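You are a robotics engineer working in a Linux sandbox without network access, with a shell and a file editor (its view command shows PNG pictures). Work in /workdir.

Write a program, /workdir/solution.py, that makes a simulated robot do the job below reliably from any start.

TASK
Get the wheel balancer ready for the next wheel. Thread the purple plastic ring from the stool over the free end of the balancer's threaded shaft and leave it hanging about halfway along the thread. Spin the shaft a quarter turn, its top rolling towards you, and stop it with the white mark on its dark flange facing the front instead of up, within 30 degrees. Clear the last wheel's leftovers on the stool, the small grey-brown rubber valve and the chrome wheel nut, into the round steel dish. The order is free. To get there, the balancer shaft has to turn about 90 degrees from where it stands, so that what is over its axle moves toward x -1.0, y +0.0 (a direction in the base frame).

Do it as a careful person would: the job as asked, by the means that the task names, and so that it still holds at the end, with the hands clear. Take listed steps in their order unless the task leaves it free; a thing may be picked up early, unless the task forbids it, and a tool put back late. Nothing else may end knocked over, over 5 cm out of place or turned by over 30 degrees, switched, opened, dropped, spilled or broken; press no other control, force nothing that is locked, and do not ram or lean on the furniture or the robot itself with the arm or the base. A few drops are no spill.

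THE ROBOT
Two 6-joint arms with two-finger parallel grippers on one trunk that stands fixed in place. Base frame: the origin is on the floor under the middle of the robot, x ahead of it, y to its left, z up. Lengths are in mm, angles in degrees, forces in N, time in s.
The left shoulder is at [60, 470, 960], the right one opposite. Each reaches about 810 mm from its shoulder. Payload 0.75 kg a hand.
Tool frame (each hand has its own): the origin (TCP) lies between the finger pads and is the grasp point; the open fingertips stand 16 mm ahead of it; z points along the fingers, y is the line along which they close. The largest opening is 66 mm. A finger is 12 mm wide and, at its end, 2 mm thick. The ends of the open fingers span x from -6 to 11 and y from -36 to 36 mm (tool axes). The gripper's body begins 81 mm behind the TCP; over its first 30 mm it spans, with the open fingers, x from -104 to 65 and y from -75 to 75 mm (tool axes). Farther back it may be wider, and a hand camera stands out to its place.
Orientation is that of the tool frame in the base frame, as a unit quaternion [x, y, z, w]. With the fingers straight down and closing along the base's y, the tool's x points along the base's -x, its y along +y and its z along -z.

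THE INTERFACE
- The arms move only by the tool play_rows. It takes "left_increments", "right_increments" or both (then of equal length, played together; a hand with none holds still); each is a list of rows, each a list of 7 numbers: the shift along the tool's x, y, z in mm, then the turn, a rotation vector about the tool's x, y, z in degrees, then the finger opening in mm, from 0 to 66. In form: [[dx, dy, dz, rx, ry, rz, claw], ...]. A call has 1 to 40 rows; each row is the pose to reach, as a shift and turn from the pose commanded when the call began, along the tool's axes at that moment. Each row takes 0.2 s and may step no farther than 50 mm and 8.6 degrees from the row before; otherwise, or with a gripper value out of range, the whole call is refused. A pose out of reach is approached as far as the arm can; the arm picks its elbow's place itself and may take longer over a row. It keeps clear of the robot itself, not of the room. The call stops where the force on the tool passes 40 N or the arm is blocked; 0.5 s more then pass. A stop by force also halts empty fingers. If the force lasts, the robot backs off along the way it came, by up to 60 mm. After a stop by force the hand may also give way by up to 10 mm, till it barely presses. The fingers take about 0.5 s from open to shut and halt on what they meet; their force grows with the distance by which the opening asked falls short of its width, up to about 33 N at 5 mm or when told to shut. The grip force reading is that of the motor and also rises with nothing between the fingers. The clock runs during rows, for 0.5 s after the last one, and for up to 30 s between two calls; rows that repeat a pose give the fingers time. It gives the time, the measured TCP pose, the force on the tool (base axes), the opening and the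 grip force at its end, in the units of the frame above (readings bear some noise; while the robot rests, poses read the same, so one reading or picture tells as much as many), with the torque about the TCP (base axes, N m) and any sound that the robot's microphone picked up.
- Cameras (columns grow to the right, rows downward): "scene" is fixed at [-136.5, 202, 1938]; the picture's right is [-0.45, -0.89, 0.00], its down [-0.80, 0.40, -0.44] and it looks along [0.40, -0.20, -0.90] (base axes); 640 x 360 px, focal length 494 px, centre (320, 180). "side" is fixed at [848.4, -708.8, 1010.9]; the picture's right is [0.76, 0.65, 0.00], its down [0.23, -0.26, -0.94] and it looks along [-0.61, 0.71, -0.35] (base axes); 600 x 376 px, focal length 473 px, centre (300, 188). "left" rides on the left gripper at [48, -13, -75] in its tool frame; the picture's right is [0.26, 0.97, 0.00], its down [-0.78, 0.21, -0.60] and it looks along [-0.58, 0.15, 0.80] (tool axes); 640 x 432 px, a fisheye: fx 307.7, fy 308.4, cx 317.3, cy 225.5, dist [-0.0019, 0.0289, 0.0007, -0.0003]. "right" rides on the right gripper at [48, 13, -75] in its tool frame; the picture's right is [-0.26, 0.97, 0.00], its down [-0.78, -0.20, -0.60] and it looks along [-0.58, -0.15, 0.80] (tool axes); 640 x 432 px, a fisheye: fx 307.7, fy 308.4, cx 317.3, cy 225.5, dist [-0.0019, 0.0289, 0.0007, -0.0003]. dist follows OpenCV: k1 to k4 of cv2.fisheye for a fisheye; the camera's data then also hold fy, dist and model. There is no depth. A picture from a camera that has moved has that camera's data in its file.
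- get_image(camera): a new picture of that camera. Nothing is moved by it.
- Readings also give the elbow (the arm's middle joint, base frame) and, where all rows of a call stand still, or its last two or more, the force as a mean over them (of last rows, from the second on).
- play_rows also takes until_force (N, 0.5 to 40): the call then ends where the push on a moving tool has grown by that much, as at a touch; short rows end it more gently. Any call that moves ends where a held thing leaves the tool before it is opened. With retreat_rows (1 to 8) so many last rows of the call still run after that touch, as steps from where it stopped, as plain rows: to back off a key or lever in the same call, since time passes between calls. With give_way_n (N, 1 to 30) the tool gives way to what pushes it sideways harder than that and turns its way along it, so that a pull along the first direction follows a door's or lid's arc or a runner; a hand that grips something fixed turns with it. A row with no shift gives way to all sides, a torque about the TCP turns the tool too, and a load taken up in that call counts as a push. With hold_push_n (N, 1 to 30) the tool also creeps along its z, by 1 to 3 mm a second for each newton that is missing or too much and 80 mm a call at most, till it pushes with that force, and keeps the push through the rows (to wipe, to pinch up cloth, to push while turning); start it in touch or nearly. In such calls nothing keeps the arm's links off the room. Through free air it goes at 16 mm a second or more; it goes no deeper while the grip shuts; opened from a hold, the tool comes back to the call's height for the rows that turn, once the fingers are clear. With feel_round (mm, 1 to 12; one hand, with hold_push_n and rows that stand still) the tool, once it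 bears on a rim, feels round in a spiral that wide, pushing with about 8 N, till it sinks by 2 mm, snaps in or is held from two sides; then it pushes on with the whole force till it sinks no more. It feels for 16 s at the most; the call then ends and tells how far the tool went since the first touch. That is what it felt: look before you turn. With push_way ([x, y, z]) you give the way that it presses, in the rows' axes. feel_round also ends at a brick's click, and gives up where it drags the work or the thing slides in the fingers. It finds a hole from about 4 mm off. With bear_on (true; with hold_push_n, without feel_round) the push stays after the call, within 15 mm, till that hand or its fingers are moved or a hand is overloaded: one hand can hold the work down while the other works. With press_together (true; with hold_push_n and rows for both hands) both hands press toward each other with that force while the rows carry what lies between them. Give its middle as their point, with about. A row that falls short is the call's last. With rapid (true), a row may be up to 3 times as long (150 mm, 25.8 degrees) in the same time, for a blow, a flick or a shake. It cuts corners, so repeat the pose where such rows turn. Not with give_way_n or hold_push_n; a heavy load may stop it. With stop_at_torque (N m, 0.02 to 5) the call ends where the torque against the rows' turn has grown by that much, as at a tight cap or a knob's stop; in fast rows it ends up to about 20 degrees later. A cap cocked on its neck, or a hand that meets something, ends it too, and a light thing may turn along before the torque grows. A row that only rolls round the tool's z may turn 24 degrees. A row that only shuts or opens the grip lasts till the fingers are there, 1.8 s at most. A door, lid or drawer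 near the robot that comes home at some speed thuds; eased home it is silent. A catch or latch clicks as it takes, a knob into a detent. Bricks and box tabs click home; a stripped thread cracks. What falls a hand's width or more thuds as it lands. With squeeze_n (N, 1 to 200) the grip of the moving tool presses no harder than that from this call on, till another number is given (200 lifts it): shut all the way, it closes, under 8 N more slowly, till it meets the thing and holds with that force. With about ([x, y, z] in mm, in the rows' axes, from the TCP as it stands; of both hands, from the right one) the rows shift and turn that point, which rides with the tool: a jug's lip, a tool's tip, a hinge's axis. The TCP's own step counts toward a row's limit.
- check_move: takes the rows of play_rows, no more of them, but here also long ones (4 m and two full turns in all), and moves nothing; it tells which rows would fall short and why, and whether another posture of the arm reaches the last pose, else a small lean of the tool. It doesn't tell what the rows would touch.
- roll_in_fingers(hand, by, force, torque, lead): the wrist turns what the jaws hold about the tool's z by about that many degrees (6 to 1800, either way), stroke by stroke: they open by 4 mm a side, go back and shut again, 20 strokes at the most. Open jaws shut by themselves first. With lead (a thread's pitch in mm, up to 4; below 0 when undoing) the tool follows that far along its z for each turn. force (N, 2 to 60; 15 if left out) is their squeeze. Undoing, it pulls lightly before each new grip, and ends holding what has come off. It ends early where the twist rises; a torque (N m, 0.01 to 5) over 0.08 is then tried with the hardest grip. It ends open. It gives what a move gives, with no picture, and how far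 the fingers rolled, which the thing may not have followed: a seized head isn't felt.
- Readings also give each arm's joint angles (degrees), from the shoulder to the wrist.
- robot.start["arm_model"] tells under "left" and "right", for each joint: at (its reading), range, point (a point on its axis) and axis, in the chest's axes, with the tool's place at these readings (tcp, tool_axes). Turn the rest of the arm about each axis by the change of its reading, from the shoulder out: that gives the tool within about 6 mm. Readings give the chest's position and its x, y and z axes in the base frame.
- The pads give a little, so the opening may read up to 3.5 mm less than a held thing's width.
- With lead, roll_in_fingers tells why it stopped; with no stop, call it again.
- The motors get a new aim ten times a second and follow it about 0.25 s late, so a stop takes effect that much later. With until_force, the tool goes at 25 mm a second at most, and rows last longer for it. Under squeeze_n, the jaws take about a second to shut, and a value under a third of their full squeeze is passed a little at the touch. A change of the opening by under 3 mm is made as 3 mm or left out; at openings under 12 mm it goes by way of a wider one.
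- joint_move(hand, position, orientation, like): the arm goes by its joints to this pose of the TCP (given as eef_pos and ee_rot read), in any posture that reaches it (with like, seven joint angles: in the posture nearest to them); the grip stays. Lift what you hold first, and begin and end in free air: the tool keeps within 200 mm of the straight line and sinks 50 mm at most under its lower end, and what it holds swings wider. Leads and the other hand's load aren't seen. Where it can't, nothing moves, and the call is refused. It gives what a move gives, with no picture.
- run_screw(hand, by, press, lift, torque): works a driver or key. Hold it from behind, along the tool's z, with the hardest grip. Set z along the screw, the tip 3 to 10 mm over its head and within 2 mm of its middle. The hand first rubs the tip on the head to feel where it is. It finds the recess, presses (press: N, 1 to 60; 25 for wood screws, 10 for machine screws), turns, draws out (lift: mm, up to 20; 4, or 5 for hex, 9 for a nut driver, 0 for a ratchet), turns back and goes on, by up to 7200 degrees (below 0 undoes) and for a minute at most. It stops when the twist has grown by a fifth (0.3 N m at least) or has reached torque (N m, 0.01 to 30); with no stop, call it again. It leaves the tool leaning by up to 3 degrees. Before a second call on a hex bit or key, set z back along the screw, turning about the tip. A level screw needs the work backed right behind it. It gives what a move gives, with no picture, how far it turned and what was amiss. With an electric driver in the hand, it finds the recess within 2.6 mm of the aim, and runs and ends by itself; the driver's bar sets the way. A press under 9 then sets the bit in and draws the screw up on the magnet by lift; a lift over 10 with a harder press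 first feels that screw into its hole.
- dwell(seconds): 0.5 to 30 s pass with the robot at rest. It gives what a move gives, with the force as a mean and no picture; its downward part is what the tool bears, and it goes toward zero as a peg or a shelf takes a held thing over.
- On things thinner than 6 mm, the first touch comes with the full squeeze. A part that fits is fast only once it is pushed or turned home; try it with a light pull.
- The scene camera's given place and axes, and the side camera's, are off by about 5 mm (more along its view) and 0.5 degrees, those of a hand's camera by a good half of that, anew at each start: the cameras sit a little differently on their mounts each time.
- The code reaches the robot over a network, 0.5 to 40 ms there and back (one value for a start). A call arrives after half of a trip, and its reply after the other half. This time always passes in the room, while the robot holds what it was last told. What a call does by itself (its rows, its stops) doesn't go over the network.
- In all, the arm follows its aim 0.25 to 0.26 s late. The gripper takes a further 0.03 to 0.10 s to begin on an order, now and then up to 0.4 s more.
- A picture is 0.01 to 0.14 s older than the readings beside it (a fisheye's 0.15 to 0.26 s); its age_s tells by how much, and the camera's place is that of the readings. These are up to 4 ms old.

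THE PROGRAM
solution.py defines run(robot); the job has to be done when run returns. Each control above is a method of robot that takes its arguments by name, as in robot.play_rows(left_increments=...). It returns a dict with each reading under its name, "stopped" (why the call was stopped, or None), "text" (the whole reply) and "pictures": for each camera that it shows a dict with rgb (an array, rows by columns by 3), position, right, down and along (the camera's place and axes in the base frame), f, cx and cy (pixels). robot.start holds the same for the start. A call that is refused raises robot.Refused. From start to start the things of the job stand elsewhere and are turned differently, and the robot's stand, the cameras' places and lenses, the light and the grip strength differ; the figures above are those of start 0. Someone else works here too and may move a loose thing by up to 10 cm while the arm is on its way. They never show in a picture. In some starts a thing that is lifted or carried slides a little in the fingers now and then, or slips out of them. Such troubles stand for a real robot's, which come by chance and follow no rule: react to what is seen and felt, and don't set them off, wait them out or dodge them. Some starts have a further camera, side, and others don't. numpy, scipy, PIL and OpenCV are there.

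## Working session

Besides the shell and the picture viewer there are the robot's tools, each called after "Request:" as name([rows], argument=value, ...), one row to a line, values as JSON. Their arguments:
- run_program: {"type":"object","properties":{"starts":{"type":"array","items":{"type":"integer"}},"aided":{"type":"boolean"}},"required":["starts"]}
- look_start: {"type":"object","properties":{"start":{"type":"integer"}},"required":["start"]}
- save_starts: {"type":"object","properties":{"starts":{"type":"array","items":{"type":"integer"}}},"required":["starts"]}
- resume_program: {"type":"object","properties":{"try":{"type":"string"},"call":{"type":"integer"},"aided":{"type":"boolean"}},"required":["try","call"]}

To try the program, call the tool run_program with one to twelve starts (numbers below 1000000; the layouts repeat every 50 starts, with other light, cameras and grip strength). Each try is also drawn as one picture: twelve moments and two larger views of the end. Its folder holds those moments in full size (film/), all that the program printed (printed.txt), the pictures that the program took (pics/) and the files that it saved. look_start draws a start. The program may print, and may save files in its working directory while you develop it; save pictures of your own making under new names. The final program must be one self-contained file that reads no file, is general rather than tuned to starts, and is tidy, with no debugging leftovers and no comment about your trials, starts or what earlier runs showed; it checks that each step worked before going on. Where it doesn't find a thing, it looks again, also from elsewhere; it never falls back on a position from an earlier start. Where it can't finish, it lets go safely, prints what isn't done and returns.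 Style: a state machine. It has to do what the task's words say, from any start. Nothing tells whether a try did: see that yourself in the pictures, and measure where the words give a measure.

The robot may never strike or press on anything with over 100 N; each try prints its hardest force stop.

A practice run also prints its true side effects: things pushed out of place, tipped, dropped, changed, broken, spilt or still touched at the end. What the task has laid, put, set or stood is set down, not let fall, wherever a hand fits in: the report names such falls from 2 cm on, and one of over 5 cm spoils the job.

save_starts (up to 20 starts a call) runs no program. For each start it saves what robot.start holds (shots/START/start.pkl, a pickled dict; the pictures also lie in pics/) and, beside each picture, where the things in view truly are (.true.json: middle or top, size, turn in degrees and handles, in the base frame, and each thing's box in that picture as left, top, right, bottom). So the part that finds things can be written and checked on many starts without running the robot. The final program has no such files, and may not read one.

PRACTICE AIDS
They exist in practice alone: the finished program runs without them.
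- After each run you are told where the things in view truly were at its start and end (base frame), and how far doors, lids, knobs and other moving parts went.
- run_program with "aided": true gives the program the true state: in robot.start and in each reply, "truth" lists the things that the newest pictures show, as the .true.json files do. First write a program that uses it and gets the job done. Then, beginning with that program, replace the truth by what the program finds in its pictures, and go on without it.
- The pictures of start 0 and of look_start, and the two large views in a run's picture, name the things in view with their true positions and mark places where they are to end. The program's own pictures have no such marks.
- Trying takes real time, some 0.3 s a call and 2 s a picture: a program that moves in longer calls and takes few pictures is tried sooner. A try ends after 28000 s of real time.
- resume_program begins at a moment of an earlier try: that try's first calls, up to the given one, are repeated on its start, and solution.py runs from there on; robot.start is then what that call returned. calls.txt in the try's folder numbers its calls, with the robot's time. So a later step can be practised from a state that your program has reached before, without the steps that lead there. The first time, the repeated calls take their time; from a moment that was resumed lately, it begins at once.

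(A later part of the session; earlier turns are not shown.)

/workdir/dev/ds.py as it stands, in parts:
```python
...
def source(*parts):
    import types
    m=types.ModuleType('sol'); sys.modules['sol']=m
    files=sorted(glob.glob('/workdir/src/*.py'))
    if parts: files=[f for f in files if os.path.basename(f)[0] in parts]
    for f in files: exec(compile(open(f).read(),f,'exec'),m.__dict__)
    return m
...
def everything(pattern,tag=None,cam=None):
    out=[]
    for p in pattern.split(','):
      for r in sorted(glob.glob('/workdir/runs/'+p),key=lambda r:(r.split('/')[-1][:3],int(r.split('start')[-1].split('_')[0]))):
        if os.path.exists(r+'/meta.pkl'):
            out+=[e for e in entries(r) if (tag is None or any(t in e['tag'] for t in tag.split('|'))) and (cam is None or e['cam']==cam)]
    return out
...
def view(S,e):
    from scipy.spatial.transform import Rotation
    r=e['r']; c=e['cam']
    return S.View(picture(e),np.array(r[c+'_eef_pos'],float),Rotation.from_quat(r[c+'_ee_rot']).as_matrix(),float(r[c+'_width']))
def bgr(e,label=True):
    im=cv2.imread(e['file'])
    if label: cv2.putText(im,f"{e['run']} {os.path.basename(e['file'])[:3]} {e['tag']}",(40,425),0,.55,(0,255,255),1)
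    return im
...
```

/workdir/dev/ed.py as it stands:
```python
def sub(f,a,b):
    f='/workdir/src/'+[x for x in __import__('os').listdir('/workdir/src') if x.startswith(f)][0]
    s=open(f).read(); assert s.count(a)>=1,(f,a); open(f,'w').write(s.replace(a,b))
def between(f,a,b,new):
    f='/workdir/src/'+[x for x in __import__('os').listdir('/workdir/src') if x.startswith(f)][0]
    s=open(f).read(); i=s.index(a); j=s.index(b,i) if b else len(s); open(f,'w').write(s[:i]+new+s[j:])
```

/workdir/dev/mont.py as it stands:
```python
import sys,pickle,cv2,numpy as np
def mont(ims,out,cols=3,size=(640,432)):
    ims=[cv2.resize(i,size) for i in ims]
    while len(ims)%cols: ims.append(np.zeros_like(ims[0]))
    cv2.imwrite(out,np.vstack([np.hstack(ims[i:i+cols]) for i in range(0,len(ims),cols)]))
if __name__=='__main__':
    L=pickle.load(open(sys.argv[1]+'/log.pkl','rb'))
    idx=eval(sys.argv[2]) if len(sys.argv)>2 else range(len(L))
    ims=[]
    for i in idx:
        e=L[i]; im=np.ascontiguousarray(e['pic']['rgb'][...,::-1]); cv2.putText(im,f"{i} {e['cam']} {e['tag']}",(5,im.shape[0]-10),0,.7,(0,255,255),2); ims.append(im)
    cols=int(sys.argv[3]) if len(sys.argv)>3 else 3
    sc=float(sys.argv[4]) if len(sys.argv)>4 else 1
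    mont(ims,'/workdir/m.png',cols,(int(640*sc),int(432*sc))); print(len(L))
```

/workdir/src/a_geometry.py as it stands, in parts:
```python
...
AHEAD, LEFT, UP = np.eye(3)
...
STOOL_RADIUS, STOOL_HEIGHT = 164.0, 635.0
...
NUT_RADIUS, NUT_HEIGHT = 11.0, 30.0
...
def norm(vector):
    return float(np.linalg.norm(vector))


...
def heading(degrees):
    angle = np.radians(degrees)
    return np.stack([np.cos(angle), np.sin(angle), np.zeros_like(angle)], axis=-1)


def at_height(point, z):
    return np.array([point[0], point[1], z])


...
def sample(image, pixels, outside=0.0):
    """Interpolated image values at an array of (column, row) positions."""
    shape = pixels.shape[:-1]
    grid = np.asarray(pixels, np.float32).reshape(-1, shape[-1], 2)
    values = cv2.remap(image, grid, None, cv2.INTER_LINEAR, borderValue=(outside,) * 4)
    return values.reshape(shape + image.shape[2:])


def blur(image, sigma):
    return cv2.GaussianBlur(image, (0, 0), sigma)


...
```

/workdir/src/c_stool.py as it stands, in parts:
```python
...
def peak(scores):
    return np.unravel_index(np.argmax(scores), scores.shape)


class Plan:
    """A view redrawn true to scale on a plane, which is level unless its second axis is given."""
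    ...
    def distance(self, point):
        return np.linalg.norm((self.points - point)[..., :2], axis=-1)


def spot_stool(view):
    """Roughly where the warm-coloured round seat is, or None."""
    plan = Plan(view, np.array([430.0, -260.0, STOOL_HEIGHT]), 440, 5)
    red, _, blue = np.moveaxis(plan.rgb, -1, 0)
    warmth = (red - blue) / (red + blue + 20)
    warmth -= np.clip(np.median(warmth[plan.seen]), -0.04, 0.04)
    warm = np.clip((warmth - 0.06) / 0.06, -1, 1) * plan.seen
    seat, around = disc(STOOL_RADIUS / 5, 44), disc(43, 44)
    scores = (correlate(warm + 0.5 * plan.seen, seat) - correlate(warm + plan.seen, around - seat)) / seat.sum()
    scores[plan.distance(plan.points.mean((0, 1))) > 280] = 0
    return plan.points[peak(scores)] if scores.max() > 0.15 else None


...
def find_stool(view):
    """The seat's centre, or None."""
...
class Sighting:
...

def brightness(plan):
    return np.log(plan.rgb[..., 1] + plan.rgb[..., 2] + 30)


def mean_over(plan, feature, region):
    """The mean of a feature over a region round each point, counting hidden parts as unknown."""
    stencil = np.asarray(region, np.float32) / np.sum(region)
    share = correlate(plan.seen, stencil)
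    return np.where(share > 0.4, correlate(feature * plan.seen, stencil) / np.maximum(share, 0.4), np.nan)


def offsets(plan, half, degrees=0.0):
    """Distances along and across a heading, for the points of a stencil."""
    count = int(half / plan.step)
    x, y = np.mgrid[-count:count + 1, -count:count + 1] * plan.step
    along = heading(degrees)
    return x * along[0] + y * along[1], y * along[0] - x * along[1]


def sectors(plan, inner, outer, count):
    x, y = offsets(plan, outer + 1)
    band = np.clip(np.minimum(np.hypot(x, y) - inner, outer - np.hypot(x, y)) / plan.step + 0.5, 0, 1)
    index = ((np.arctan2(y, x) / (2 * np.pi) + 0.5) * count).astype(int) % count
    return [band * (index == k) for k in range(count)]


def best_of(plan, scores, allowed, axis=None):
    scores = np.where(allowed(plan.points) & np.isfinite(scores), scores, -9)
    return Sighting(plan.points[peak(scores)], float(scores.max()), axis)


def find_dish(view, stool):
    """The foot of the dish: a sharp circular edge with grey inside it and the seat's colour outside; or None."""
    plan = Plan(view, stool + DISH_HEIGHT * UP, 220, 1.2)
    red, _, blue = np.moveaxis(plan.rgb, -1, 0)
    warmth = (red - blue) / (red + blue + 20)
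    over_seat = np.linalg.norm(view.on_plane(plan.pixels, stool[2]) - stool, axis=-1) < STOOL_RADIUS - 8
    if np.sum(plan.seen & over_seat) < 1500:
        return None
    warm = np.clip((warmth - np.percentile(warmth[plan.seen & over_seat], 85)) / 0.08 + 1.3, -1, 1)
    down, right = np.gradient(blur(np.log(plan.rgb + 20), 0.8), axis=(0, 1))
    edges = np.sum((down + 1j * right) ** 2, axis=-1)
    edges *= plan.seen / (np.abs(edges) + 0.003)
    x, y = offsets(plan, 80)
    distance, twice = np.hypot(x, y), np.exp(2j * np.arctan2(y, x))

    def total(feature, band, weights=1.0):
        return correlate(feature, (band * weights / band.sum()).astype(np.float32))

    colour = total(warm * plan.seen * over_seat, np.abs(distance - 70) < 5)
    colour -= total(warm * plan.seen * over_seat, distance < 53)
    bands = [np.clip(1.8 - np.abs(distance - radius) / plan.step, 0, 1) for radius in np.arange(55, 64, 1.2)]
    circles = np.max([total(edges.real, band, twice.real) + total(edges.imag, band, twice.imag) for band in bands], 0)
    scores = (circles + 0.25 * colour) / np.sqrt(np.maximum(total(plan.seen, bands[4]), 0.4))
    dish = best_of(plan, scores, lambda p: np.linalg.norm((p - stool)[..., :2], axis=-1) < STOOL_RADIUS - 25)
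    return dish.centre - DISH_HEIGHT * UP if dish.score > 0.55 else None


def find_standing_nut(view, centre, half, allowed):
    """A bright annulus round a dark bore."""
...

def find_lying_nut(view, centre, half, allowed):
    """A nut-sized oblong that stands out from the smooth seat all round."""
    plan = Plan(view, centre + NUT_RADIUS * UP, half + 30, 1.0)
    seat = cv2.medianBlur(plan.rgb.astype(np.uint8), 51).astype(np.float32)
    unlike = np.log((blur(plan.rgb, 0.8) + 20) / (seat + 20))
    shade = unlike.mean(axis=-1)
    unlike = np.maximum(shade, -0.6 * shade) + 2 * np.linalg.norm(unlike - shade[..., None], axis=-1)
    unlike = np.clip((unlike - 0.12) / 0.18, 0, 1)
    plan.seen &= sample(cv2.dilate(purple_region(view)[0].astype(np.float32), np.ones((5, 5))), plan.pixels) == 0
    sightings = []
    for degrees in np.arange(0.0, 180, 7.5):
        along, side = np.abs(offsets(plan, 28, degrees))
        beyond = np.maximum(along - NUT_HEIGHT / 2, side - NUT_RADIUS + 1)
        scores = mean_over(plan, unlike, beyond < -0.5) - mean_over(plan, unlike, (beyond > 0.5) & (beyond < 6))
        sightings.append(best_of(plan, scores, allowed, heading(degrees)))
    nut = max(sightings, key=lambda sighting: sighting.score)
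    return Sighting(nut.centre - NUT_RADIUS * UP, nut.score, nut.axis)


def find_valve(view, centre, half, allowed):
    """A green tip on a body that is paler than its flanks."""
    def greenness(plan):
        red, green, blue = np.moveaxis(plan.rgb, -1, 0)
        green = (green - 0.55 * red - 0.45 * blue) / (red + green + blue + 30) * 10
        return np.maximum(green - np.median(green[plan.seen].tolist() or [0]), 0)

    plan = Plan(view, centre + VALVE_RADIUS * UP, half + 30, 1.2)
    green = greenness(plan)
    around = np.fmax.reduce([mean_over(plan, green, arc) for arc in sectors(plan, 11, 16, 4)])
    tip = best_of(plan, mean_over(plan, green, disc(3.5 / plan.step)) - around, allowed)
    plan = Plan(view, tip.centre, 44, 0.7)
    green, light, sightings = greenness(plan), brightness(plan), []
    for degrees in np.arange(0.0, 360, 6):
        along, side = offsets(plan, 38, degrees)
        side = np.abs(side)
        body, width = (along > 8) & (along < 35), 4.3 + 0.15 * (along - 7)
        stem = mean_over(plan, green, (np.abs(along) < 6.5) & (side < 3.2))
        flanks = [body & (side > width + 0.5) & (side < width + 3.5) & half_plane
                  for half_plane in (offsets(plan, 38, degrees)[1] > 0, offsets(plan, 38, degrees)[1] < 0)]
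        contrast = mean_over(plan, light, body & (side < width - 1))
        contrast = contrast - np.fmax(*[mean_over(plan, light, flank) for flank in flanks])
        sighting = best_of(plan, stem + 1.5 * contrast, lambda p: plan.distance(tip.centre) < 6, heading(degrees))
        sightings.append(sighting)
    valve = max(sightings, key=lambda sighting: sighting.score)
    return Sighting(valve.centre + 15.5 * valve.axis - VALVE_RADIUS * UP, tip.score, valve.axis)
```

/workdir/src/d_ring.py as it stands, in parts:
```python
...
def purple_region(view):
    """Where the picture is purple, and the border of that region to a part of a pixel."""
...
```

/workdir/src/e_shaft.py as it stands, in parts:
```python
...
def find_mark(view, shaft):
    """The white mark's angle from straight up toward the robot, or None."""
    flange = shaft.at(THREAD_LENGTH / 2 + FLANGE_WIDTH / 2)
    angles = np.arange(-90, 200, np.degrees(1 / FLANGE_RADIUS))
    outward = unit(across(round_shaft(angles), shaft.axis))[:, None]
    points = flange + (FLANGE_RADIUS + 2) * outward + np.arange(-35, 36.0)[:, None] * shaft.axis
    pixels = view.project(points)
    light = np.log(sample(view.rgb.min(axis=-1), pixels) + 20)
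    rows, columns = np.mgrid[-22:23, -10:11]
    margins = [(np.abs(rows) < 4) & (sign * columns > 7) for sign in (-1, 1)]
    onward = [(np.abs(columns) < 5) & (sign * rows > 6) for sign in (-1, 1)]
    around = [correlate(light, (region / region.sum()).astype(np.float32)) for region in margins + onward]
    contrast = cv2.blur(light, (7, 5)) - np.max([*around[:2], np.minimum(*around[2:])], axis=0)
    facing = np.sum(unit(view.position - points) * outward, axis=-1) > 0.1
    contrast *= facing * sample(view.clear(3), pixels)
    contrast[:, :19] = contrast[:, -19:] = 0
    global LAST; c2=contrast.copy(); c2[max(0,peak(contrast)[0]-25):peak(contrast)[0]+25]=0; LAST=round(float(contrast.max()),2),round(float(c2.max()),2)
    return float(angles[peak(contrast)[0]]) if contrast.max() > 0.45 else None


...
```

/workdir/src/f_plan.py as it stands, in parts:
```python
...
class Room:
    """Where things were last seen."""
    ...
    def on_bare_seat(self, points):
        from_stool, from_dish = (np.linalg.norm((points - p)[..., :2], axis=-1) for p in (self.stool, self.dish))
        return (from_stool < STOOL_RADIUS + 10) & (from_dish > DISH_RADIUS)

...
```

```bash
cd /workdir && cat > dev/t_lying.py <<'EOF'
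import sys; sys.path.insert(0,'/workdir/dev')
from ds import *
import itertools
E=everything(sys.argv[1],'survey|pick','right')
for r,g in itertools.groupby(E,key=lambda e:e['run']):
    print(r)
    for k,h in itertools.groupby(g,key=lambda e:str([(e['truth'][n]['centre'],e['truth'][n].get('tilt')) for n in ('chrome wheel nut','perished snap-in valve','purple hub ring')])):
        h=list(h); print('  ',os.path.basename(h[0]['file'])[:3],len(h),k, h[0]['truth']['steel parts dish']['centre'])
EOF
python3 dev/t_lying.py '015_*,013_start6' | cut -c1-400
```

```text
015_start12
   002 4 [([590.0, -202.0, 650.0], 0), ([428.0, -234.0, 644.0], 0), ([415.0, -151.0, 640.0], 0)] [570.0, -105.0, 660.0]
   029 3 [([590.0, -202.0, 650.0], 0), ([418.0, -218.0, 640.0], 168), ([415.0, -151.0, 640.0], 0)] [570.0, -105.0, 660.0]
   055 5 [([590.0, -202.0, 650.0], 0), ([578.0, -85.0, 654.0], 168), ([415.0, -151.0, 640.0], 0)] [570.0, -105.0, 660.0]
   083 33 [([605.0, -238.0, 645.0], 90), ([578.0, -85.0, 654.0], 168), ([415.0, -151.0, 640.0], 0)] [570.0, -105.0, 660.0]
015_start13
   002 5 [([440.0, -371.0, 650.0], 0), ([340.0, -356.0, 644.0], 0), ([261.0, -246.0, 640.0], 0)] [409.0, -238.0, 660.0]
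   032 51 [([395.0, -393.0, 645.0], 90), ([340.0, -356.0, 644.0], 0), ([261.0, -246.0, 640.0], 0)] [409.0, -238.0, 660.0]
   228 5 [([395.0, -393.0, 645.0], 90), ([344.0, -354.0, 644.0], 0), ([261.0, -246.0, 640.0], 0)] [409.0, -238.0, 660.0]
   257 1 [([395.0, -393.0, 645.0], 90), ([410.0, -221.0, 658.0], 0), ([261.0, -246.0, 640.0], 0)] [409.0, -238.0, 660.0]
015_start14
   002 4 [([353.0, -284.0, 650.0], 0), ([373.0, -371.0, 644.0], 0), ([283.0, -281.0, 640.0], 0)] [463.0, -183.0, 660.0]
   029 3 [([301.0, -308.0, 645.0], 90), ([373.0, -371.0, 644.0], 0), ([-104.0, -455.0, 4.0], 0)] [463.0, -183.0, 660.0]
   057 43 [([443.0, -182.0, 659.0], 90), ([373.0, -371.0, 644.0], 0), ([-104.0, -455.0, 4.0], 0)] [463.0, -183.0, 660.0]
   235 1 [([442.0, -182.0, 659.0], 90), ([479.0, -193.0, 658.0], 0), ([-104.0, -455.0, 4.0], 0)] [463.0, -183.0, 660.0]
015_start15
   002 4 [([295.0, -291.0, 650.0], 0), ([381.0, -341.0, 644.0], 0), ([300.0, -175.0, 640.0], 0)] [460.0, -232.0, 660.0]
   029 3 [([295.0, -291.0, 650.0], 0), ([377.0, -343.0, 644.0], 0), ([300.0, -175.0, 640.0], 0)] [460.0, -232.0, 660.0]
   056 2 [([295.0, -291.0, 650.0], 0), ([474.0, -223.0, 658.0], 0), ([300.0, -175.0, 640.0], 0)] [460.0, -232.0, 660.0]
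   063 10 [([352.0, -361.0, 650.0], 0), ([474.0, -223.0, 658.0], 0), ([300.0, -175.0, 640.0], 0)] [460.0, -232.0, 660.0]
   109 30 [([485.0, -497.0, 10.0], 90), ([474.0, -223.0, 658.0], 0), ([300.0, -175.0, 640.0], 0)] [460.0, -232.0, 660.0]
015_start16
   002 5 [([349.0, -204.0, 650.0], 0), ([418.0, -319.0, 644.0], 0), ([330.0, -113.0, 640.0], 0)] [476.0, -155.0, 660.0]
   031 3 [([349.0, -204.0, 650.0], 0), ([413.0, -320.0, 644.0], 0), ([330.0, -113.0, 640.0], 0)] [476.0, -155.0, 660.0]
   041 5 [([349.0, -204.0, 650.0], 0), ([431.0, -272.0, 642.0], 89), ([330.0, -113.0, 640.0], 0)] [476.0, -155.0, 660.0]
   078 4 [([349.0, -204.0, 650.0], 0), ([493.0, -146.0, 656.0], 89), ([330.0, -113.0, 640.0], 0)] [476.0, -155.0, 660.0]
   103 3 [([354.0, -253.0, 645.0], 90), ([493.0, -146.0, 656.0], 89), ([330.0, -113.0, 640.0], 0)] [476.0, -155.0, 660.0]
   123 3 [([335.0, -263.0, 645.0], 90), ([493.0, -146.0, 656.0], 89), ([330.0, -113.0, 640.0], 0)] [476.0, -155.0, 660.0]
   143 3 [([311.0, -259.0, 645.0], 90), ([493.0, -146.0, 656.0], 89), ([330.0, -113.0, 640.0], 0)] [476.0, -155.0, 660.0]
   167 18 [([455.0, -163.0, 659.0], 90), ([493.0, -146.0, 656.0], 89), ([330.0, -113.0, 640.0], 0)] [476.0, -155.0, 660.0]
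015_start17
   002 5 [([386.0, -302.0, 650.0], 0), ([319.0, -408.0, 644.0], 0), ([285.0, -321.0, 640.0], 0)] [481.0, -248.0, 660.0]
   031 37 [([323.0, -287.0, 645.0], 90), ([319.0, -408.0, 644.0], 0), ([285.0, -321.0, 640.0], 0)] [481.0, -248.0, 660.0]
   209 9 [([478.0, -264.0, 659.0], 90), ([319.0, -408.0, 644.0], 0), ([281.0, -325.0, 640.0], 0)] [481.0, -248.0, 660.0]
   250 3 [([478.0, -264.0, 659.0], 90), ([320.0, -407.0, 644.0], 0), ([281.0, -325.0, 640.0], 0)] [481.0, -248.0, 660.0]
   272 1 [([478.0, -264.0, 659.0], 90), ([469.0, -231.0, 658.0], 0), ([281.0, -325.0, 640.0], 0)] [481.0, -248.0, 660.0]
013_start6
   245 4 [([446.0, -379.0, 650.0], 0), ([286.0, -387.0, 644.0], 0), ([368.0, -375.0, 640.0], 0)] [457.0, -245.0, 660.0]
   256 5 [([446.0, -379.0, 650.0], 0), ([316.0, -331.0, 644.0], 0), ([368.0, -375.0, 640.0], 0)] [457.0, -245.0, 660.0]
   286 3 [([446.0, -379.0, 650.0], 0), ([471.0, -237.0, 658.0], 0), ([368.0, -375.0, 640.0], 0)] [457.0, -245.0, 660.0]
   309 56 [([410.0, -396.0, 645.0], 90), ([471.0, -237.0, 658.0], 0), ([364.0, -374.0, 640.0], 0)] [457.0, -245.0, 660.0]
```

```bash
cd /workdir && head -60 runs/015_start14/log.txt | cut -c1-220; cat runs/015_start14/printed.txt | head -20
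```

```text
1   r grip 66.0 -> 66.0 0.1 F [1. 0. 0.]
2 LOOK right survey_stool wheel nut  {' nut': ([353.0, -284.0, 650.0], 0)}
5 LOOK right survey_stool wheel nut  {' nut': ([353.0, -284.0, 650.0], 0)}
      find_stool [ 409.5 -248.6  635. ]  0.0s
      find_dish [ 470.3 -181.8  635. ]  0.1s
      find_ring Ring(centre=([ 291. , -279.7,  642.2]), normal=([-0. , -0.1,  1. ]), quality=(1.0)) tool [ -4.9 -58.4 339.4] n [  8.2   1.6 -56.4] 0.4s
      find_valve Sighting(centre=([ 379.8, -369.9,  635. ]), score=0.4869753420352936, axis=([-0.4,  0.9,  0. ]))  0.8s
      find_standing_nut Sighting(centre=([ 360. , -283.1,  635. ]), score=1.1280760765075684, axis=None)  0.1s
      plan_grasp [ 361.9 -282.6  655. ] y [-14.8  55.1   0. ] z [  0.   0. -57.] 0.1s
6   r grip 44.0 -> 43.9 0.0 F [15.  8. -1.]
8   r at [ 359.8 -284.5  733.3] err [-2.1 -1.9 -1.7] F [4. 4. 6.] w 43.9 j [ 32.  30. 120.   0.  31.  16.]
9 LOOK right pick wheel nut 80.0 {' nut': ([353.0, -284.0, 650.0], 0)}
      find_standing_nut Sighting(centre=([ 352.7, -282.1,  635. ]), score=1.263521671295166, axis=None)  0.1s
      find_dish None  0.1s
      find_ring Ring(centre=([ 283.7, -279.4,  639.1]), normal=([-0., -0.,  1.]), quality=(1.0)) tool [71.8 24.7 94.5] n [  0.4  -0.1 -57. ] 0.3s
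      find_valve Sighting(centre=([ 373.9, -368.7,  635. ]), score=0.6288890838623047, axis=([-0.4,  0.9,  0. ]))  0.7s
      plan_grasp [ 354.7 -281.6  655. ] y [-14.8  55.1   0. ] z [  0.   0. -57.] 0.1s
10   r at [ 351.6 -283.6  693.4] err [-3.1 -2.  -1.6] F [-8. -7.  9.] w 43.9 j [ 33.  36. 119.   0.  25.  17.]
11 LOOK right pick wheel nut 40.0 {' nut': ([353.0, -284.0, 650.0], 0)}
      find_standing_nut Sighting(centre=([ 352.4, -282.5,  635. ]), score=1.207862377166748, axis=None)  0.1s
      plan_grasp [ 354.3 -282.   655. ] y [-14.8  55.1   0. ] z [  0.   0. -57.] 0.1s
12   r at [ 354.1 -281.7  654.1] err [-0.2  0.3 -0.9] F [-3. -3.  8.] w 43.9 j [ 33.  43. 117.  -0.  19.  17.]
13   r grip 0 -> 18.0 32.9 F [-8. -5.  9.]
14   r at [ 351.3 -282.1  715.9] err [-2.7 -0.5 -5.1] F [ 10.   5. -12.] w 18.0 j [ 33.  32. 120.   1.  28.  17.]
15   r at [ 349.6 -283.9  701.1] err [-1.7 -1.8  0.2] F [-13.  -6.   5.] w 18.0 j [ 30.  43. 104.   6.  54.  10.]
16 ['heard: thud']
16   r grip 50 -> 50.0 0.0 F [ 4.  2. -1.]
18   r at [ 356.3 -282.5  722.4] err [-2.  -0.6 -2.1] F [-5. -2. -9.] w 50.0 j [ 30.  41. 103.   6.  57.  10.]
19   r at [ 356.1 -284.5  804.8] err [-0.2 -2.  -0.2] F [-1.  0. -9.] w 50.0 j [ 29.  29. 103.   5.  68.  11.]
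21   r grip 66.0 -> 66.0 0.1 F [14.  5. -1.]
24 LOOK right survey_stool wheel nut  {' nut': ([301.0, -308.0, 645.0], 90)}
      find_stool [ 409.8 -248.2  635. ]  0.0s
      find_dish [ 473.  -181.4  635. ]  0.1s
      find_ring None  0.0s
      find_valve Sighting(centre=([ 379.6, -370.2,  635. ]), score=0.45575106143951416, axis=([-0.4,  0.9,  0. ]))  0.8s
      find_standing_nut Sighting(centre=([ 553.9, -214.4,  635. ]), score=0.2770662307739258, axis=None)  0.1s
      find_lying_nut Sighting(centre=([ 307.8, -306.2,  635. ]), score=0.866868257522583, axis=([1. , 0.3, 0. ]))  1.0s
      plan_grasp [ 309.8 -305.6  655. ] y [-14.8  55.1   0. ] z [  0.   0. -57.] 0.0s
25   r grip 44.0 -> 43.9 0.1 F [-7. -6. -8.]
27   r at [ 307.7 -307.5  733.9] err [-2.1 -1.9 -1.1] F [-1.  1.  8.] w 43.9 j [ 33.  24. 132.   0.  24.  18.]
28 LOOK right pick wheel nut 80.0 {' nut': ([301.0, -308.0, 645.0], 90)}
      find_standing_nut Sighting(centre=([ 304.7, -317.5,  635. ]), score=0.10288763046264648, axis=None)  0.1s
      find_lying_nut Sighting(centre=([ 302.8, -306.2,  635. ]), score=0.819469690322876, axis=([1. , 0.3, 0. ]))  0.3s
      find_dish None  0.1s
      find_valve Sighting(centre=([ 347.3, -343. ,  635. ]), score=0.028902484104037285, axis=([-1. , -0.1,  0. ]))  0.7s
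      plan_grasp [ 304.8 -305.6  655. ] y [-14.8  55.1   0. ] z [  0.   0. -57.] 0.0s
29   r at [ 307.  -305.2  695.1] err [2.2 0.4 0.1] F [-6. -6.  8.] w 43.9 j [ 34.  32. 131.   0.  16.  18.]
30 LOOK right pick wheel nut 40.0 {' nut': ([301.0, -308.0, 645.0], 90)}
      find_standing_nut Sighting(centre=([ 312.8, -310.7,  635. ]), score=0.0972757339477539, axis=None)  0.1s
      find_lying_nut Sighting(centre=([ 302.8, -307.2,  635. ]), score=0.7825340628623962, axis=([1. , 0.3, 0. ]))  0.3s
      plan_grasp [ 304.8 -306.6  655. ] y [-14.8  55.1   0. ] z [  0.   0. -57.] 0.0s
31   r at [ 305.  -304.4  654.9] err [ 0.2  2.2 -0.1] F [-7. -5. 10.] w 43.9 j [ 34.  40. 129.   0.  10.  19.]
32   r grip 0 -> 20.4 32.7 F [-6. -6. 10.]
33   r at [ 305.6 -303.   721.4] err [0.6 1.3 0.4] F [  9.   7. -14.] w 20.4 j [ 34.  27. 132.   0.  21.  18.]
      plan_set_down [ 453.  -182.5  671.1] y [ 4.6 56.8  0.2] z [  0.3   0.2 -57. ] 0.1s
34   r at [ 451.1 -181.3  719.8] err [-1.9  1.2 -1.3] F [-15. -11.   5.] w 20.4 j [36. 48. 84.  0. 48. 40.]
35 LOOK right set_down wheel nut  {' nut': ([446.0, -183.0, 710.0], 90)}
      find_dish [ 462.  -181.2  635. ]  0.1s
      plan_set_down [ 447.  -181.3  671.1] y [ 4.6 56.8  0.2] z [  0.3   0.2 -57. ] 0.0s
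36   r at [ 445.8 -182.3  715.7] err [-1.2 -1.  -4.1] F [15. 11. -8.] w 20.4 j [37. 48. 85.  0. 48. 41.]
Setback in SET_DOWN: dropped on purpose
Setback in PICK: the right hand finds no pose with room for it
Setback in PICK: the hand does not get over the wheel nut
Setback in PICK: the right hand finds no pose with room for it
Setback in PICK: the wheel nut is no longer where it was seen
Setback in PICK: the hand does not get over the wheel nut
Setback in SET_DOWN: dropped on purpose
Not done: the ring does not hang halfway along the thread.
Not done: the wheel nut is not in the dish.
```

```bash
cd /workdir && cat > /tmp/m1.py <<'EOF'
import sys; sys.path.insert(0,'/workdir/dev')
from ds import *
sel=[('015_start12',[12,13,14,15]),('015_start13',[5,6,7,8]),('015_start17',[5,6,7,8])]
ims=[]
for r,ks in sel:
    E=everything(r,'survey|pick','right')
    ims+=[bgr(E[k]) for k in ks]
mont(ims,'/workdir/m.png',4,(480,324))
EOF
python3 /tmp/m1.py
```

```text
(no output)
```

View /workdir/m.png

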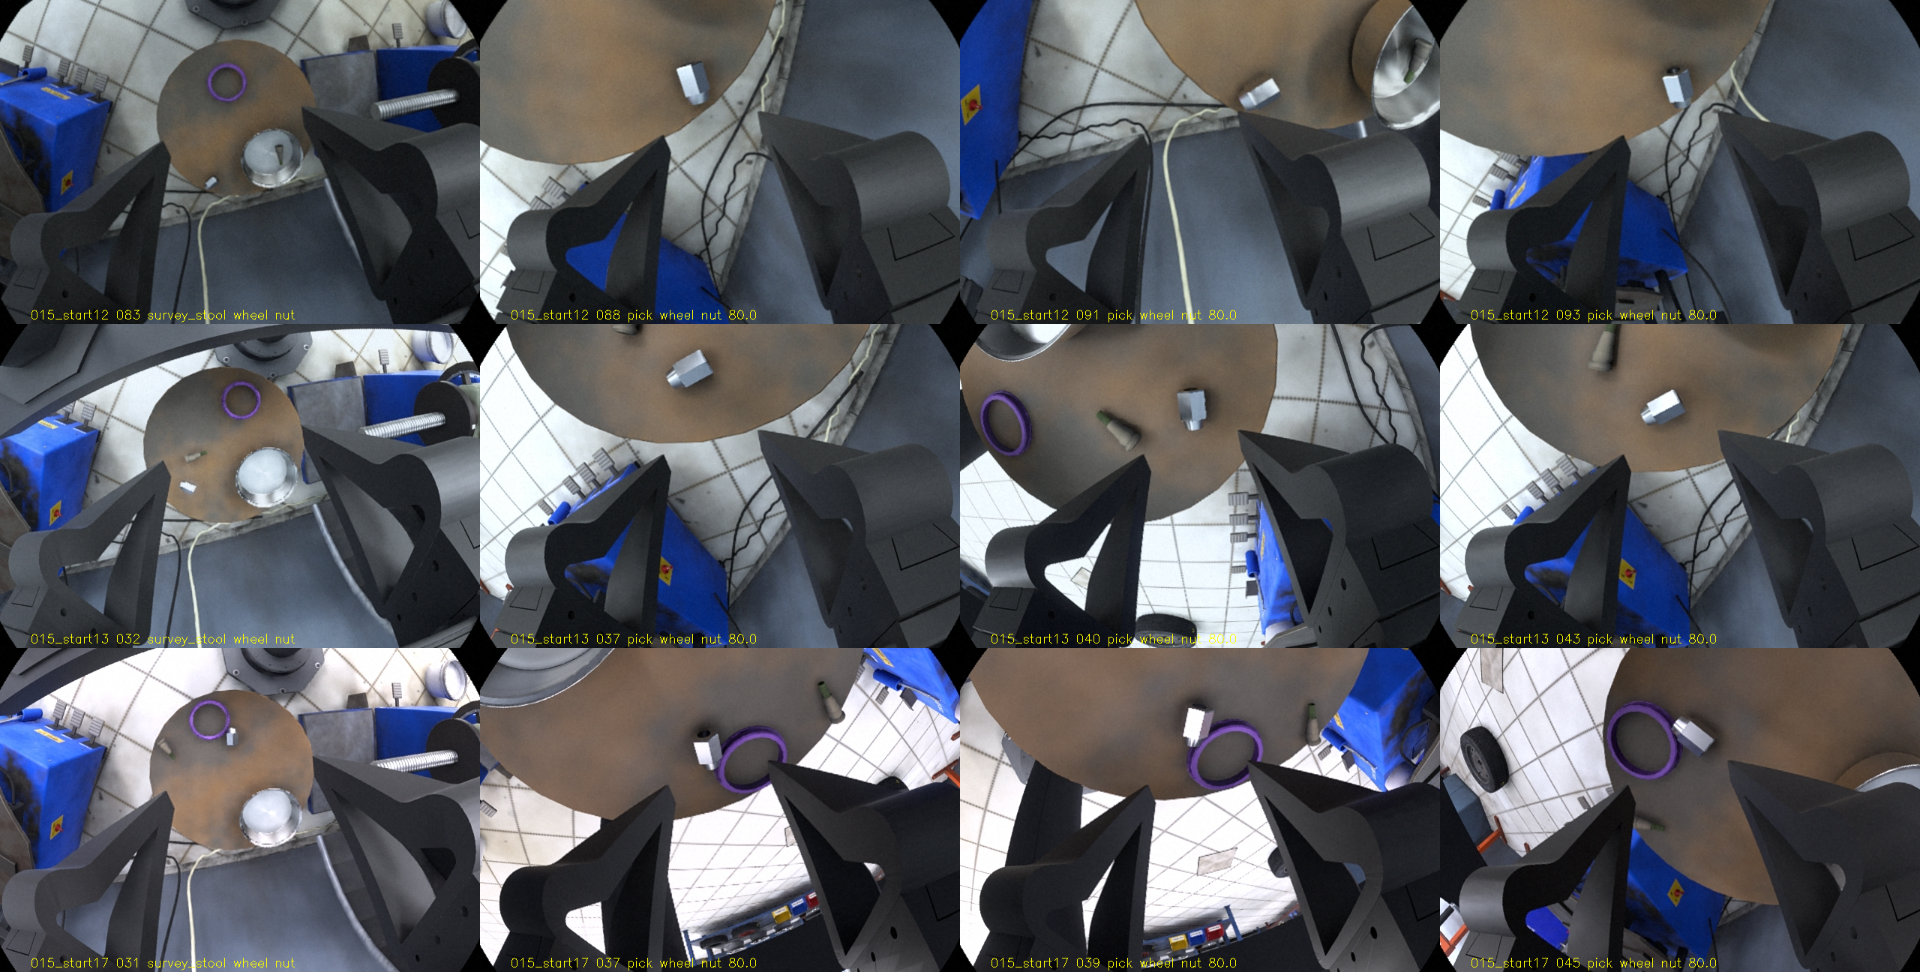

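```bash
cd /workdir && cat > dev/t_lying2.py <<'EOF'
import sys; sys.path.insert(0,'/workdir/dev')
from ds import *
S=source()
E=everything('015_*,013_start6','survey|pick','right')
ims=[]
rng=np.random.default_rng(int(sys.argv[1]))
L=[e for e in E if e['truth']['chrome wheel nut']['tilt']==90 and e['truth']['chrome wheel nut']['centre'][2]==645]
import itertools
for r,g in itertools.groupby(L,key=lambda e:e['run']):
    g=list(g); g=[g[i] for i in sorted(rng.choice(len(g),min(6,len(g)),replace=False))]
    for e in g:
        v=view(S,e); v.position+=v.tool_axes@e['mount']
        c=np.array(e['truth']['chrome wheel nut']['centre'])
        p=S.Plan(v,c,60,0.75)
        r_,g_,b_=np.moveaxis(S.blur(p.rgb,1),-1,0)
        w=(r_-b_)/(r_+b_+20)
        a=p.rgb[...,::-1].astype(np.uint8).copy(); cv2.putText(a,e['run'][-2:]+' '+os.path.basename(e['file'])[:3],(2,12),0,.4,(0,255,255),1)
        b=cv2.applyColorMap(np.clip((w+0.15)/0.45*255,0,255).astype(np.uint8),cv2.COLORMAP_JET)
        ims.append(np.hstack([a,b]))
mont(ims,'/workdir/m.png',6,(322,161))
EOF
python3 dev/t_lying2.py 0
```

```text
(no output)
```

View /workdir/m.png

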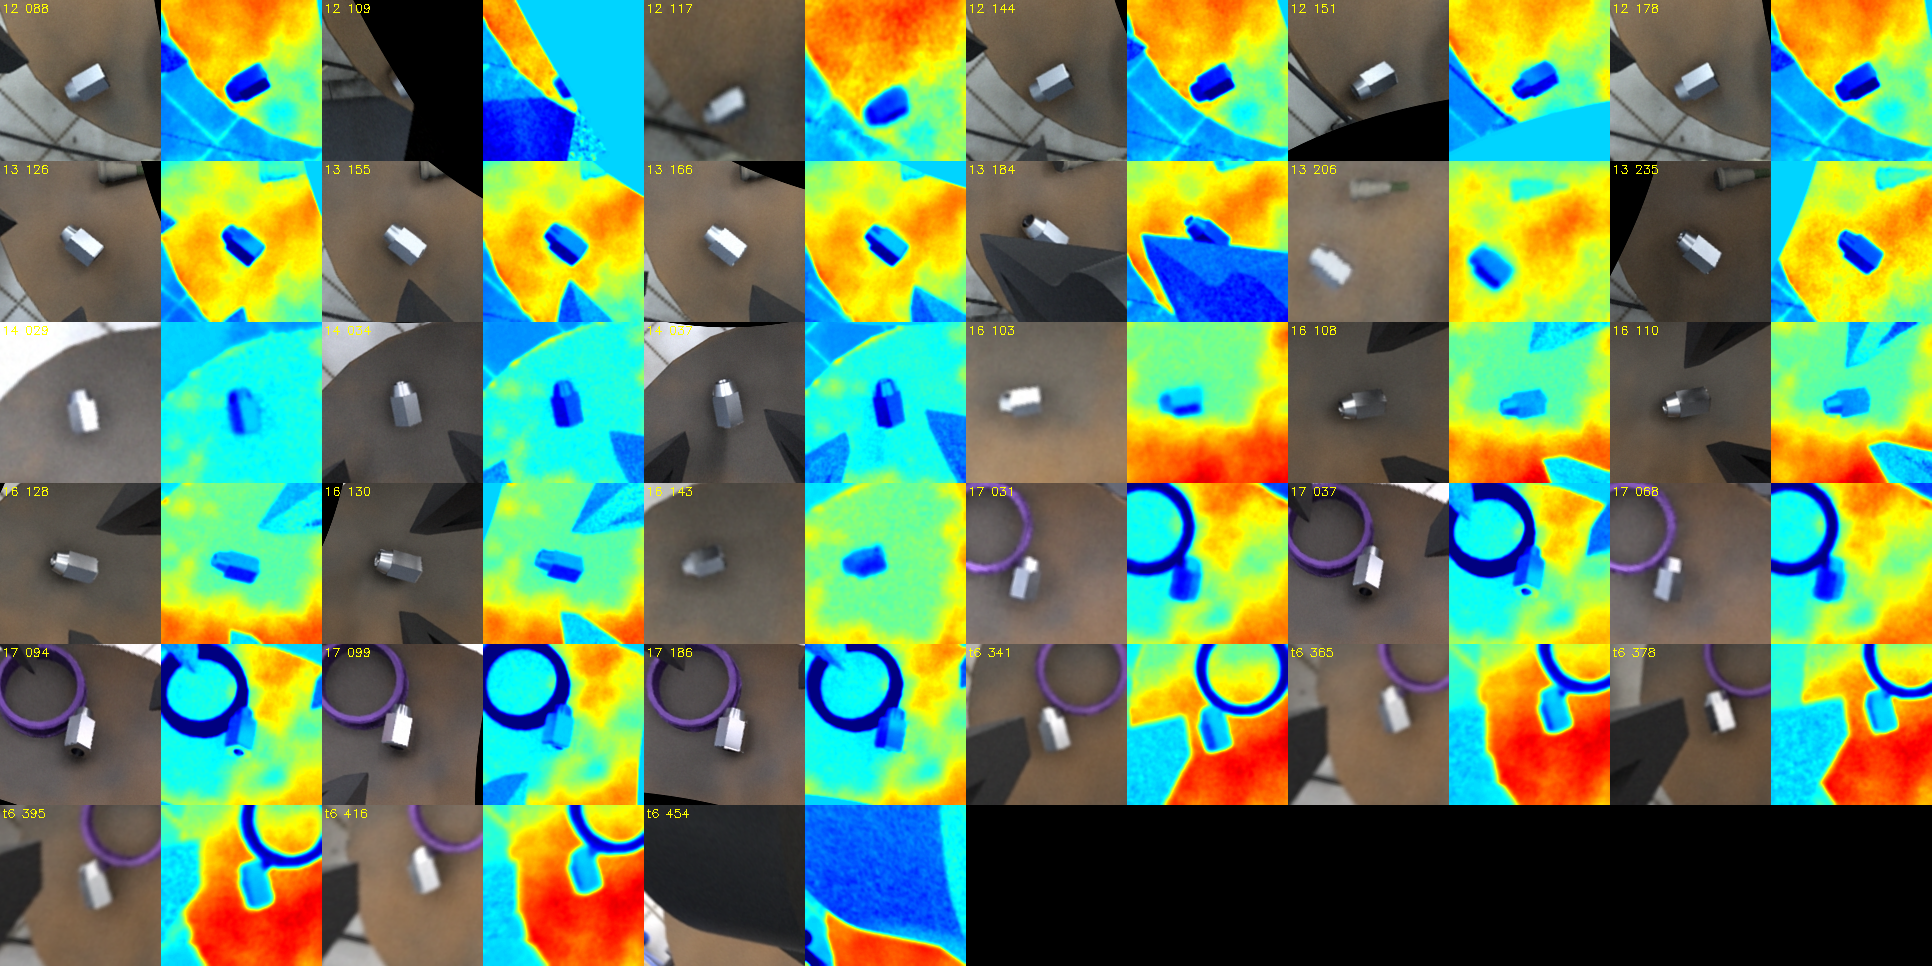

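```bash
cd /workdir && cat > /tmp/e.py <<'EOF'
import sys; sys.path.insert(0,'/workdir/dev')
from ed import *
between('c','def find_lying_nut','def find_valve','''def find_lying_nut(view, centre, half, allowed):
    """A nut-sized oblong that is colder in colour than the seat on most of its sides."""
    purple = cv2.dilate(purple_region(view)[0].astype(np.float32), np.ones((5, 5)))
    plan = Plan(view, centre + NUT_RADIUS * UP, half + 25, 1.0)
    plan.seen &= sample(purple, plan.pixels) == 0
    warm = np.clip(warmth(plan), -0.06, 0.14)
    core = np.max([mean_over(plan, warm, part) for part in sectors(plan, -1, 8, 3)], axis=0)
    arcs = np.array([mean_over(plan, warm, arc) for arc in sectors(plan, 17, 23, 10)])
    spot = best_of(plan, np.sort(arcs, axis=0)[2] - core - np.maximum(core, 0), allowed)
    plan = Plan(view, spot.centre, 40, 0.7)
    plan.seen &= sample(purple, plan.pixels) == 0
    near, warm = plan.distance(spot.centre), warmth(plan)
    cold = np.clip((np.median(warm[near < 7]) - warm) / max(spot.score, 0.03) + 1.2, 0, 1)
    slant, sightings = (spot.centre - view.position) / (view.position - spot.centre)[2], []
    for degrees in np.arange(0.0, 180, 6):
        (along, side), axis = offsets(plan, 30, degrees), heading(degrees)
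        beyond = np.maximum(np.abs(along) - NUT_HEIGHT / 2 - 5 * abs(slant @ axis),
                            np.abs(side) - 0.9 * NUT_RADIUS * norm(np.cross(slant, axis)))
        scores = mean_over(plan, cold, beyond < 0) - mean_over(plan, cold, (beyond > 0) & (beyond < 6))
        sightings.append(best_of(plan, scores, lambda p: near < 10, axis))
    nut = max(sightings, key=lambda sighting: sighting.score)
    return Sighting(nut.centre - NUT_RADIUS * UP, spot.score, nut.axis)


''')
sub('c','''def spot_stool(view):
    """Roughly where the warm-coloured round seat is, or None."""
    plan = Plan(view, np.array([430.0, -260.0, STOOL_HEIGHT]), 440, 5)
    red, _, blue = np.moveaxis(plan.rgb, -1, 0)
    warmth = (red - blue) / (red + blue + 20)
    warmth -= np.clip(np.median(warmth[plan.seen]), -0.04, 0.04)
    warm = np.clip((warmth - 0.06) / 0.06, -1, 1) * plan.seen
''','''def brightness(plan):
    return np.log(plan.rgb[..., 1] + plan.rgb[..., 2] + 30)


def warmth(plan):
    red, _, blue = np.moveaxis(plan.rgb, -1, 0)
    return (red - blue) / (red + blue + 20)


def spot_stool(view):
    """Roughly where the warm-coloured round seat is, or None."""
    plan = Plan(view, np.array([430.0, -260.0, STOOL_HEIGHT]), 440, 5)
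    warm = warmth(plan)
    warm = np.clip((warm - np.clip(np.median(warm[plan.seen]), -0.04, 0.04) - 0.06) / 0.06, -1, 1) * plan.seen
''')
sub('c','''def brightness(plan):
    return np.log(plan.rgb[..., 1] + plan.rgb[..., 2] + 30)


def mean_over''','def mean_over')
sub('c','''    red, _, blue = np.moveaxis(plan.rgb, -1, 0)
    warmth = (red - blue) / (red + blue + 20)
    over_seat''','''    over_seat''')
sub('c','''    warm = np.clip((warmth - np.percentile(warmth[plan.seen & over_seat], 85)) / 0.08 + 1.3, -1, 1)
''','''    warm = warmth(plan)
    warm = np.clip((warm - np.percentile(warm[plan.seen & over_seat], 85)) / 0.08 + 1.3, -1, 1)
''')
sub('e','''    global LAST; c2=contrast.copy(); c2[max(0,peak(contrast)[0]-25):peak(contrast)[0]+25]=0; LAST=round(float(contrast.max()),2),round(float(c2.max()),2)
''','')
EOF
python3 /tmp/e.py; cat > dev/t_lying3.py <<'EOF'
import sys; sys.path.insert(0,'/workdir/dev')
from ds import *
from multiprocessing import Pool
cv2.setNumThreads(1)
S=source()
E=everything(sys.argv[1],'survey|pick','right')
def one(e):
    v=view(S,e); v.position+=v.tool_axes@e['mount']
    T=e['truth']; n=T['chrome wheel nut']; c=np.array(n['centre'])
    room=S.Room(); 
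    if 'survey' in e['tag']:
        st=S.find_stool(v)
        if st is None: return None
        d=S.find_dish(v,st)
        if d is None: return None
        off=st-S.at_height(T['workshop stool']['centre'],635); centre,reach=st,174
    else:
        st=S.at_height(T['workshop stool']['centre'],635); d=S.at_height(T['steel parts dish']['centre'],635); off=0*st
        centre=S.at_height(v.tool+v.tool_axes[:,2]*(v.tool[2]-645),635); reach=75
    room.stool,room.dish=st,d
    al=lambda p: room.on_bare_seat(p)&(np.linalg.norm((p-centre)[...,:2],axis=-1)<reach)
    s=S.find_lying_nut(v,centre,reach,al); a=S.find_standing_nut(v,centre,reach,al)
    c=c+off
    onseat=c[2]>600 and al(c)
    kind=('lying' if n['tilt']>45 else 'standing') if onseat else 'none'
    dv=S.norm((s.centre-off-np.array(T['perished snap-in valve']['centre']))[:2])
    return dict(run=e['run'],f=os.path.basename(e['file'])[:3],tag=e['tag'][:4],kind=kind,score=s.score,st=a.score,err=S.norm((s.centre-c)[:2]),dv=dv,ang=np.degrees(np.arctan2(s.axis[1],s.axis[0])),yaw=n['yaw'],r=S.norm((s.centre-st)[:2]),dd=S.norm((s.centre-d)[:2]),e=e,c=s.centre)
with Pool(os.cpu_count()) as p: R=[r for r in p.map(one,E) if r]
pickle.dump(R,open('/tmp/R.pkl','wb'))
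for tag in ('surv','pick'):
  for kind in ('lying','standing','none'):
    Q=[r for r in R if r['tag']==tag and r['kind']==kind]
    hit=[r for r in Q if r['err']<25]; valve=[r for r in Q if r['err']>=25 and r['dv']<25]; other=[r for r in Q if r['err']>=25 and r['dv']>=25]
    f=lambda L,k='score': (len(L),(100*np.percentile([r[k] for r in L],[0,10,50,90,100])).round(1) if L else '')
    print(tag,kind,'hit',f(hit),'valve',f(valve),'other',f(other),'standing score',f(Q,'st')[1])
import itertools
for k,g in itertools.groupby([r for r in R if r['kind']=='lying' and r['err']<25],key=lambda r:(r['run'],r['yaw'])):
    print(k,[int(r['ang']) for r in g])
EOF
nproc; time python3 dev/t_lying3.py '015_*,013_start6,014_*'
```

```text
2multiprocessing.pool.RemoteTraceback: 
"""
Traceback (most recent call last):
  File "/workdir/dev/t_lying3.py", line 16, in one
    off=st-S.at_height(T['workshop stool']['centre'],635); centre,reach=st,174
                       ~^^^^^^^^^^^^^^^^^^
KeyError: 'workshop stool'
"""

The above exception was the direct cause of the following exception:

Traceback (most recent call last):
  File "/workdir/dev/t_lying3.py", line 28, in <module>
    with Pool(os.cpu_count()) as p: R=[r for r in p.map(one,E) if r]
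                                                  ~~~~~^^^^^^^
KeyError: 'workshop stool'

real	1m41.254s
user	2m54.677s
sys	0m2.814s
```

```bash
cd /workdir && sed -n 1,40p dev/geo.py; python3 - <<'EOF'
import re
s=open('/workdir/dev/t_lying3.py').read()
s=s.replace("    room=S.Room(); \n","    room=S.Room(); T=dict(T)\n    if 'workshop stool' not in T:\n        m=T['balancer shaft thread']['centre']; T['workshop stool']=dict(centre=[m[0]-20,m[1]-390,635])\n")
open('/workdir/dev/t_lying3.py','w').write(s)
EOF
time python3 dev/t_lying3.py '015_*,013_start6,014_*'
```

```text
import numpy as np, json, glob, pickle, cv2
from scipy.spatial.transform import Rotation as Rot
class Cam:
    def __init__(s,d):
        s.p=np.array(d['position'],float)
        R=np.array([d['right'],d['down'],d['along']],float).T
        u,_,vt=np.linalg.svd(R); s.R=u@vt
        s.f=d['f']; s.fy=d.get('fy',d['f']); s.cx=d['cx']; s.cy=d['cy']
        s.k=np.array(d['dist']) if d.get('model')=='fisheye' else None
        s.rgb=d.get('rgb')
    def projc(s,X):
        X=np.asarray(X,float)
        if s.k is None:
            return np.stack([s.cx+s.f*X[...,0]/X[...,2],s.cy+s.fy*X[...,1]/X[...,2]],-1)
        r=np.hypot(X[...,0],X[...,1])+1e-9
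        t=np.arctan2(r,X[...,2]); t2=t*t
        td=t*(1+t2*(s.k[0]+t2*(s.k[1]+t2*(s.k[2]+t2*s.k[3]))))
        return np.stack([s.cx+s.f*td*X[...,0]/r,s.cy+s.fy*td*X[...,1]/r],-1)
    def proj(s,P): return s.projc((np.asarray(P,float)-s.p)@s.R)
    def rayc(s,uv):
        uv=np.asarray(uv,float); x=(uv[...,0]-s.cx)/s.f; y=(uv[...,1]-s.cy)/s.fy
        if s.k is None:
            d=np.stack([x,y,np.ones_like(x)],-1); return d/np.linalg.norm(d,axis=-1,keepdims=True)
        td=np.hypot(x,y)+1e-12; t=td.copy()
        for _ in range(8):
            t2=t*t; t=td/(1+t2*(s.k[0]+t2*(s.k[1]+t2*(s.k[2]+t2*s.k[3]))))
        return np.stack([np.sin(t)*x/td,np.sin(t)*y/td,np.cos(t)],-1)
    def ray(s,uv): return s.rayc(uv)@s.R.T
    def onz(s,uv,z):
        d=s.ray(uv); return s.p+d*((z-s.p[2])/d[...,2])[...,None]
def start(i): return pickle.load(open(f'/workdir/shots/{i}/start.pkl','rb'))
def truth(i,cam=None):
    th={}
    for f in glob.glob(f'/workdir/shots/{i}/pics/000_{cam or "*"}.true.json'):
        for t in json.load(open(f))['things']: th[t['name']]=t
    return th
from scipy.optimize import least_squares
import itertools, copy
def corners(t):
    c=np.array(list(itertools.product([-.5,.5],repeat=3)))*t['size']multiprocessing.pool.RemoteTraceback: 
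"""
Traceback (most recent call last):
  File "/workdir/dev/t_lying3.py", line 12, in one
    m=T['balancer shaft thread']['centre']; T['workshop stool']=dict(centre=[m[0]-20,m[1]-390,635])
      ~~~~~~~~~~~~~~~~~~~~~~~~~~^^^^^^^^^^
KeyError: 'centre'
"""

The above exception was the direct cause of the following exception:

Traceback (most recent call last):
  File "/workdir/dev/t_lying3.py", line 30, in <module>
    with Pool(os.cpu_count()) as p: R=[r for r in p.map(one,E) if r]
                                                  ~~~~~^^^^^^^
KeyError: 'centre'

real	1m38.436s
user	2m50.402s
sys	0m2.581s
```

```bash
cd /workdir && python3 - <<'EOF'
s=open('/workdir/dev/t_lying3.py').read()
s=s.replace("m=T['balancer shaft thread']['centre']; T['workshop stool']=dict(centre=[m[0]-20,m[1]-390,635])","return None")
s=s.replace("def one(e):","ST={e['run']:e['truth']['workshop stool'] for e in E if 'workshop stool' in e['truth']}\nfor e in E:\n    if e['run'] in ST: e['truth']['workshop stool']=ST[e['run']]\nprint({e['run'] for e in E}-set(ST))\ndef one(e):")
open('/workdir/dev/t_lying3.py','w').write(s)
EOF
time python3 dev/t_lying3.py '015_*,013_start6,014_*'
```

```text
set()
surv lying hit (71, array([ 4. , 12.2, 14.6, 15.5, 16.3])) valve (0, '') other (8, array([ 9.8, 11. , 13.9, 14.9, 15.7])) standing score [17.1 19.7 24.8 30.5 40.9]
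surv standing hit (36, array([ 3.8,  5.3, 10.5, 13.6, 14.2])) valve (0, '') other (27, array([ 2.4,  3.4,  6.6, 12.9, 17.3])) standing score [ 27.2  68.9  99.6 141.  186.9]
surv none hit (0, '') valve (0, '') other (31, array([ 1.7,  2.8,  4.1,  9.9, 12.7])) standing score [18.9 22.7 26.8 32.5 36.5]
pick lying hit (103, array([ 5.9,  7.5, 15.2, 18.8, 19.6])) valve (0, '') other (3, array([0.8, 0.8, 0.8, 5.4, 6.5])) standing score [ 9.7 17.  28.2 43.3 59.7]
pick standing hit (30, array([-5.4, -1.3,  2.7,  9.6, 13.3])) valve (0, '') other (23, array([-5.2, -0.5,  3.2,  5.7, 10.5])) standing score [ 24.5  90.8 121.6 155.6 178.9]
pick none hit (2, array([17.1, 17.1, 17.3, 17.4, 17.5])) valve (4, array([-2.2, -0.6,  3.4,  3.5,  3.5])) other (165, array([-11.2,  -5.4,   1.1,   6.6,  15.5])) standing score [ 5.4 11.8 19.6 27.5 96.3]
('015_start12', 27.0) [114, 119, 126, 114, 119, 119, 119, 119, 119, 126, 119, 119, 119, 119, 119, 119, 114, 114, 119, 119, 119, 119, 119, 119, 119, 119]
('015_start13', -43.0) [42, 54, 54, 48, 54, 48, 54, 48, 54, 42, 48, 54, 54, 48, 48, 54, 54, 54, 42, 48, 54, 59, 54, 54, 48, 54, 48, 42, 42, 54, 54, 54, 48, 54, 54, 54, 42, 54, 48, 54, 48, 54, 54, 54, 42, 54, 54, 54, 42, 54, 54, 54, 54]
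('015_start14', 101.0) [168, 12, 12]
('015_start16', 13.0) [96, 96, 96]
('015_start16', -13.0) [78, 78, 78]
('015_start16', -158.0) [102, 108, 108]
('015_start17', 81.0) [174, 108, 0, 174, 174, 138, 174, 90, 156, 174, 102, 174, 0, 0, 132, 6, 102, 6, 174, 108, 174, 168, 174, 174, 12, 174, 174, 174, 168, 174, 138, 174, 168, 174, 174, 174]
('013_start6', 107.0) [12, 12, 6, 12, 12, 6, 29, 12, 18, 12, 12, 12, 12, 12, 6, 12, 12, 12, 12, 12, 12, 12, 6, 12, 12, 12, 6, 12, 18, 12, 6, 12, 6, 24, 12, 12, 12, 12, 12, 6, 6, 12, 12, 12, 18, 6, 12]
real	1m48.173s
user	3m15.084s
sys	0m3.462s
```

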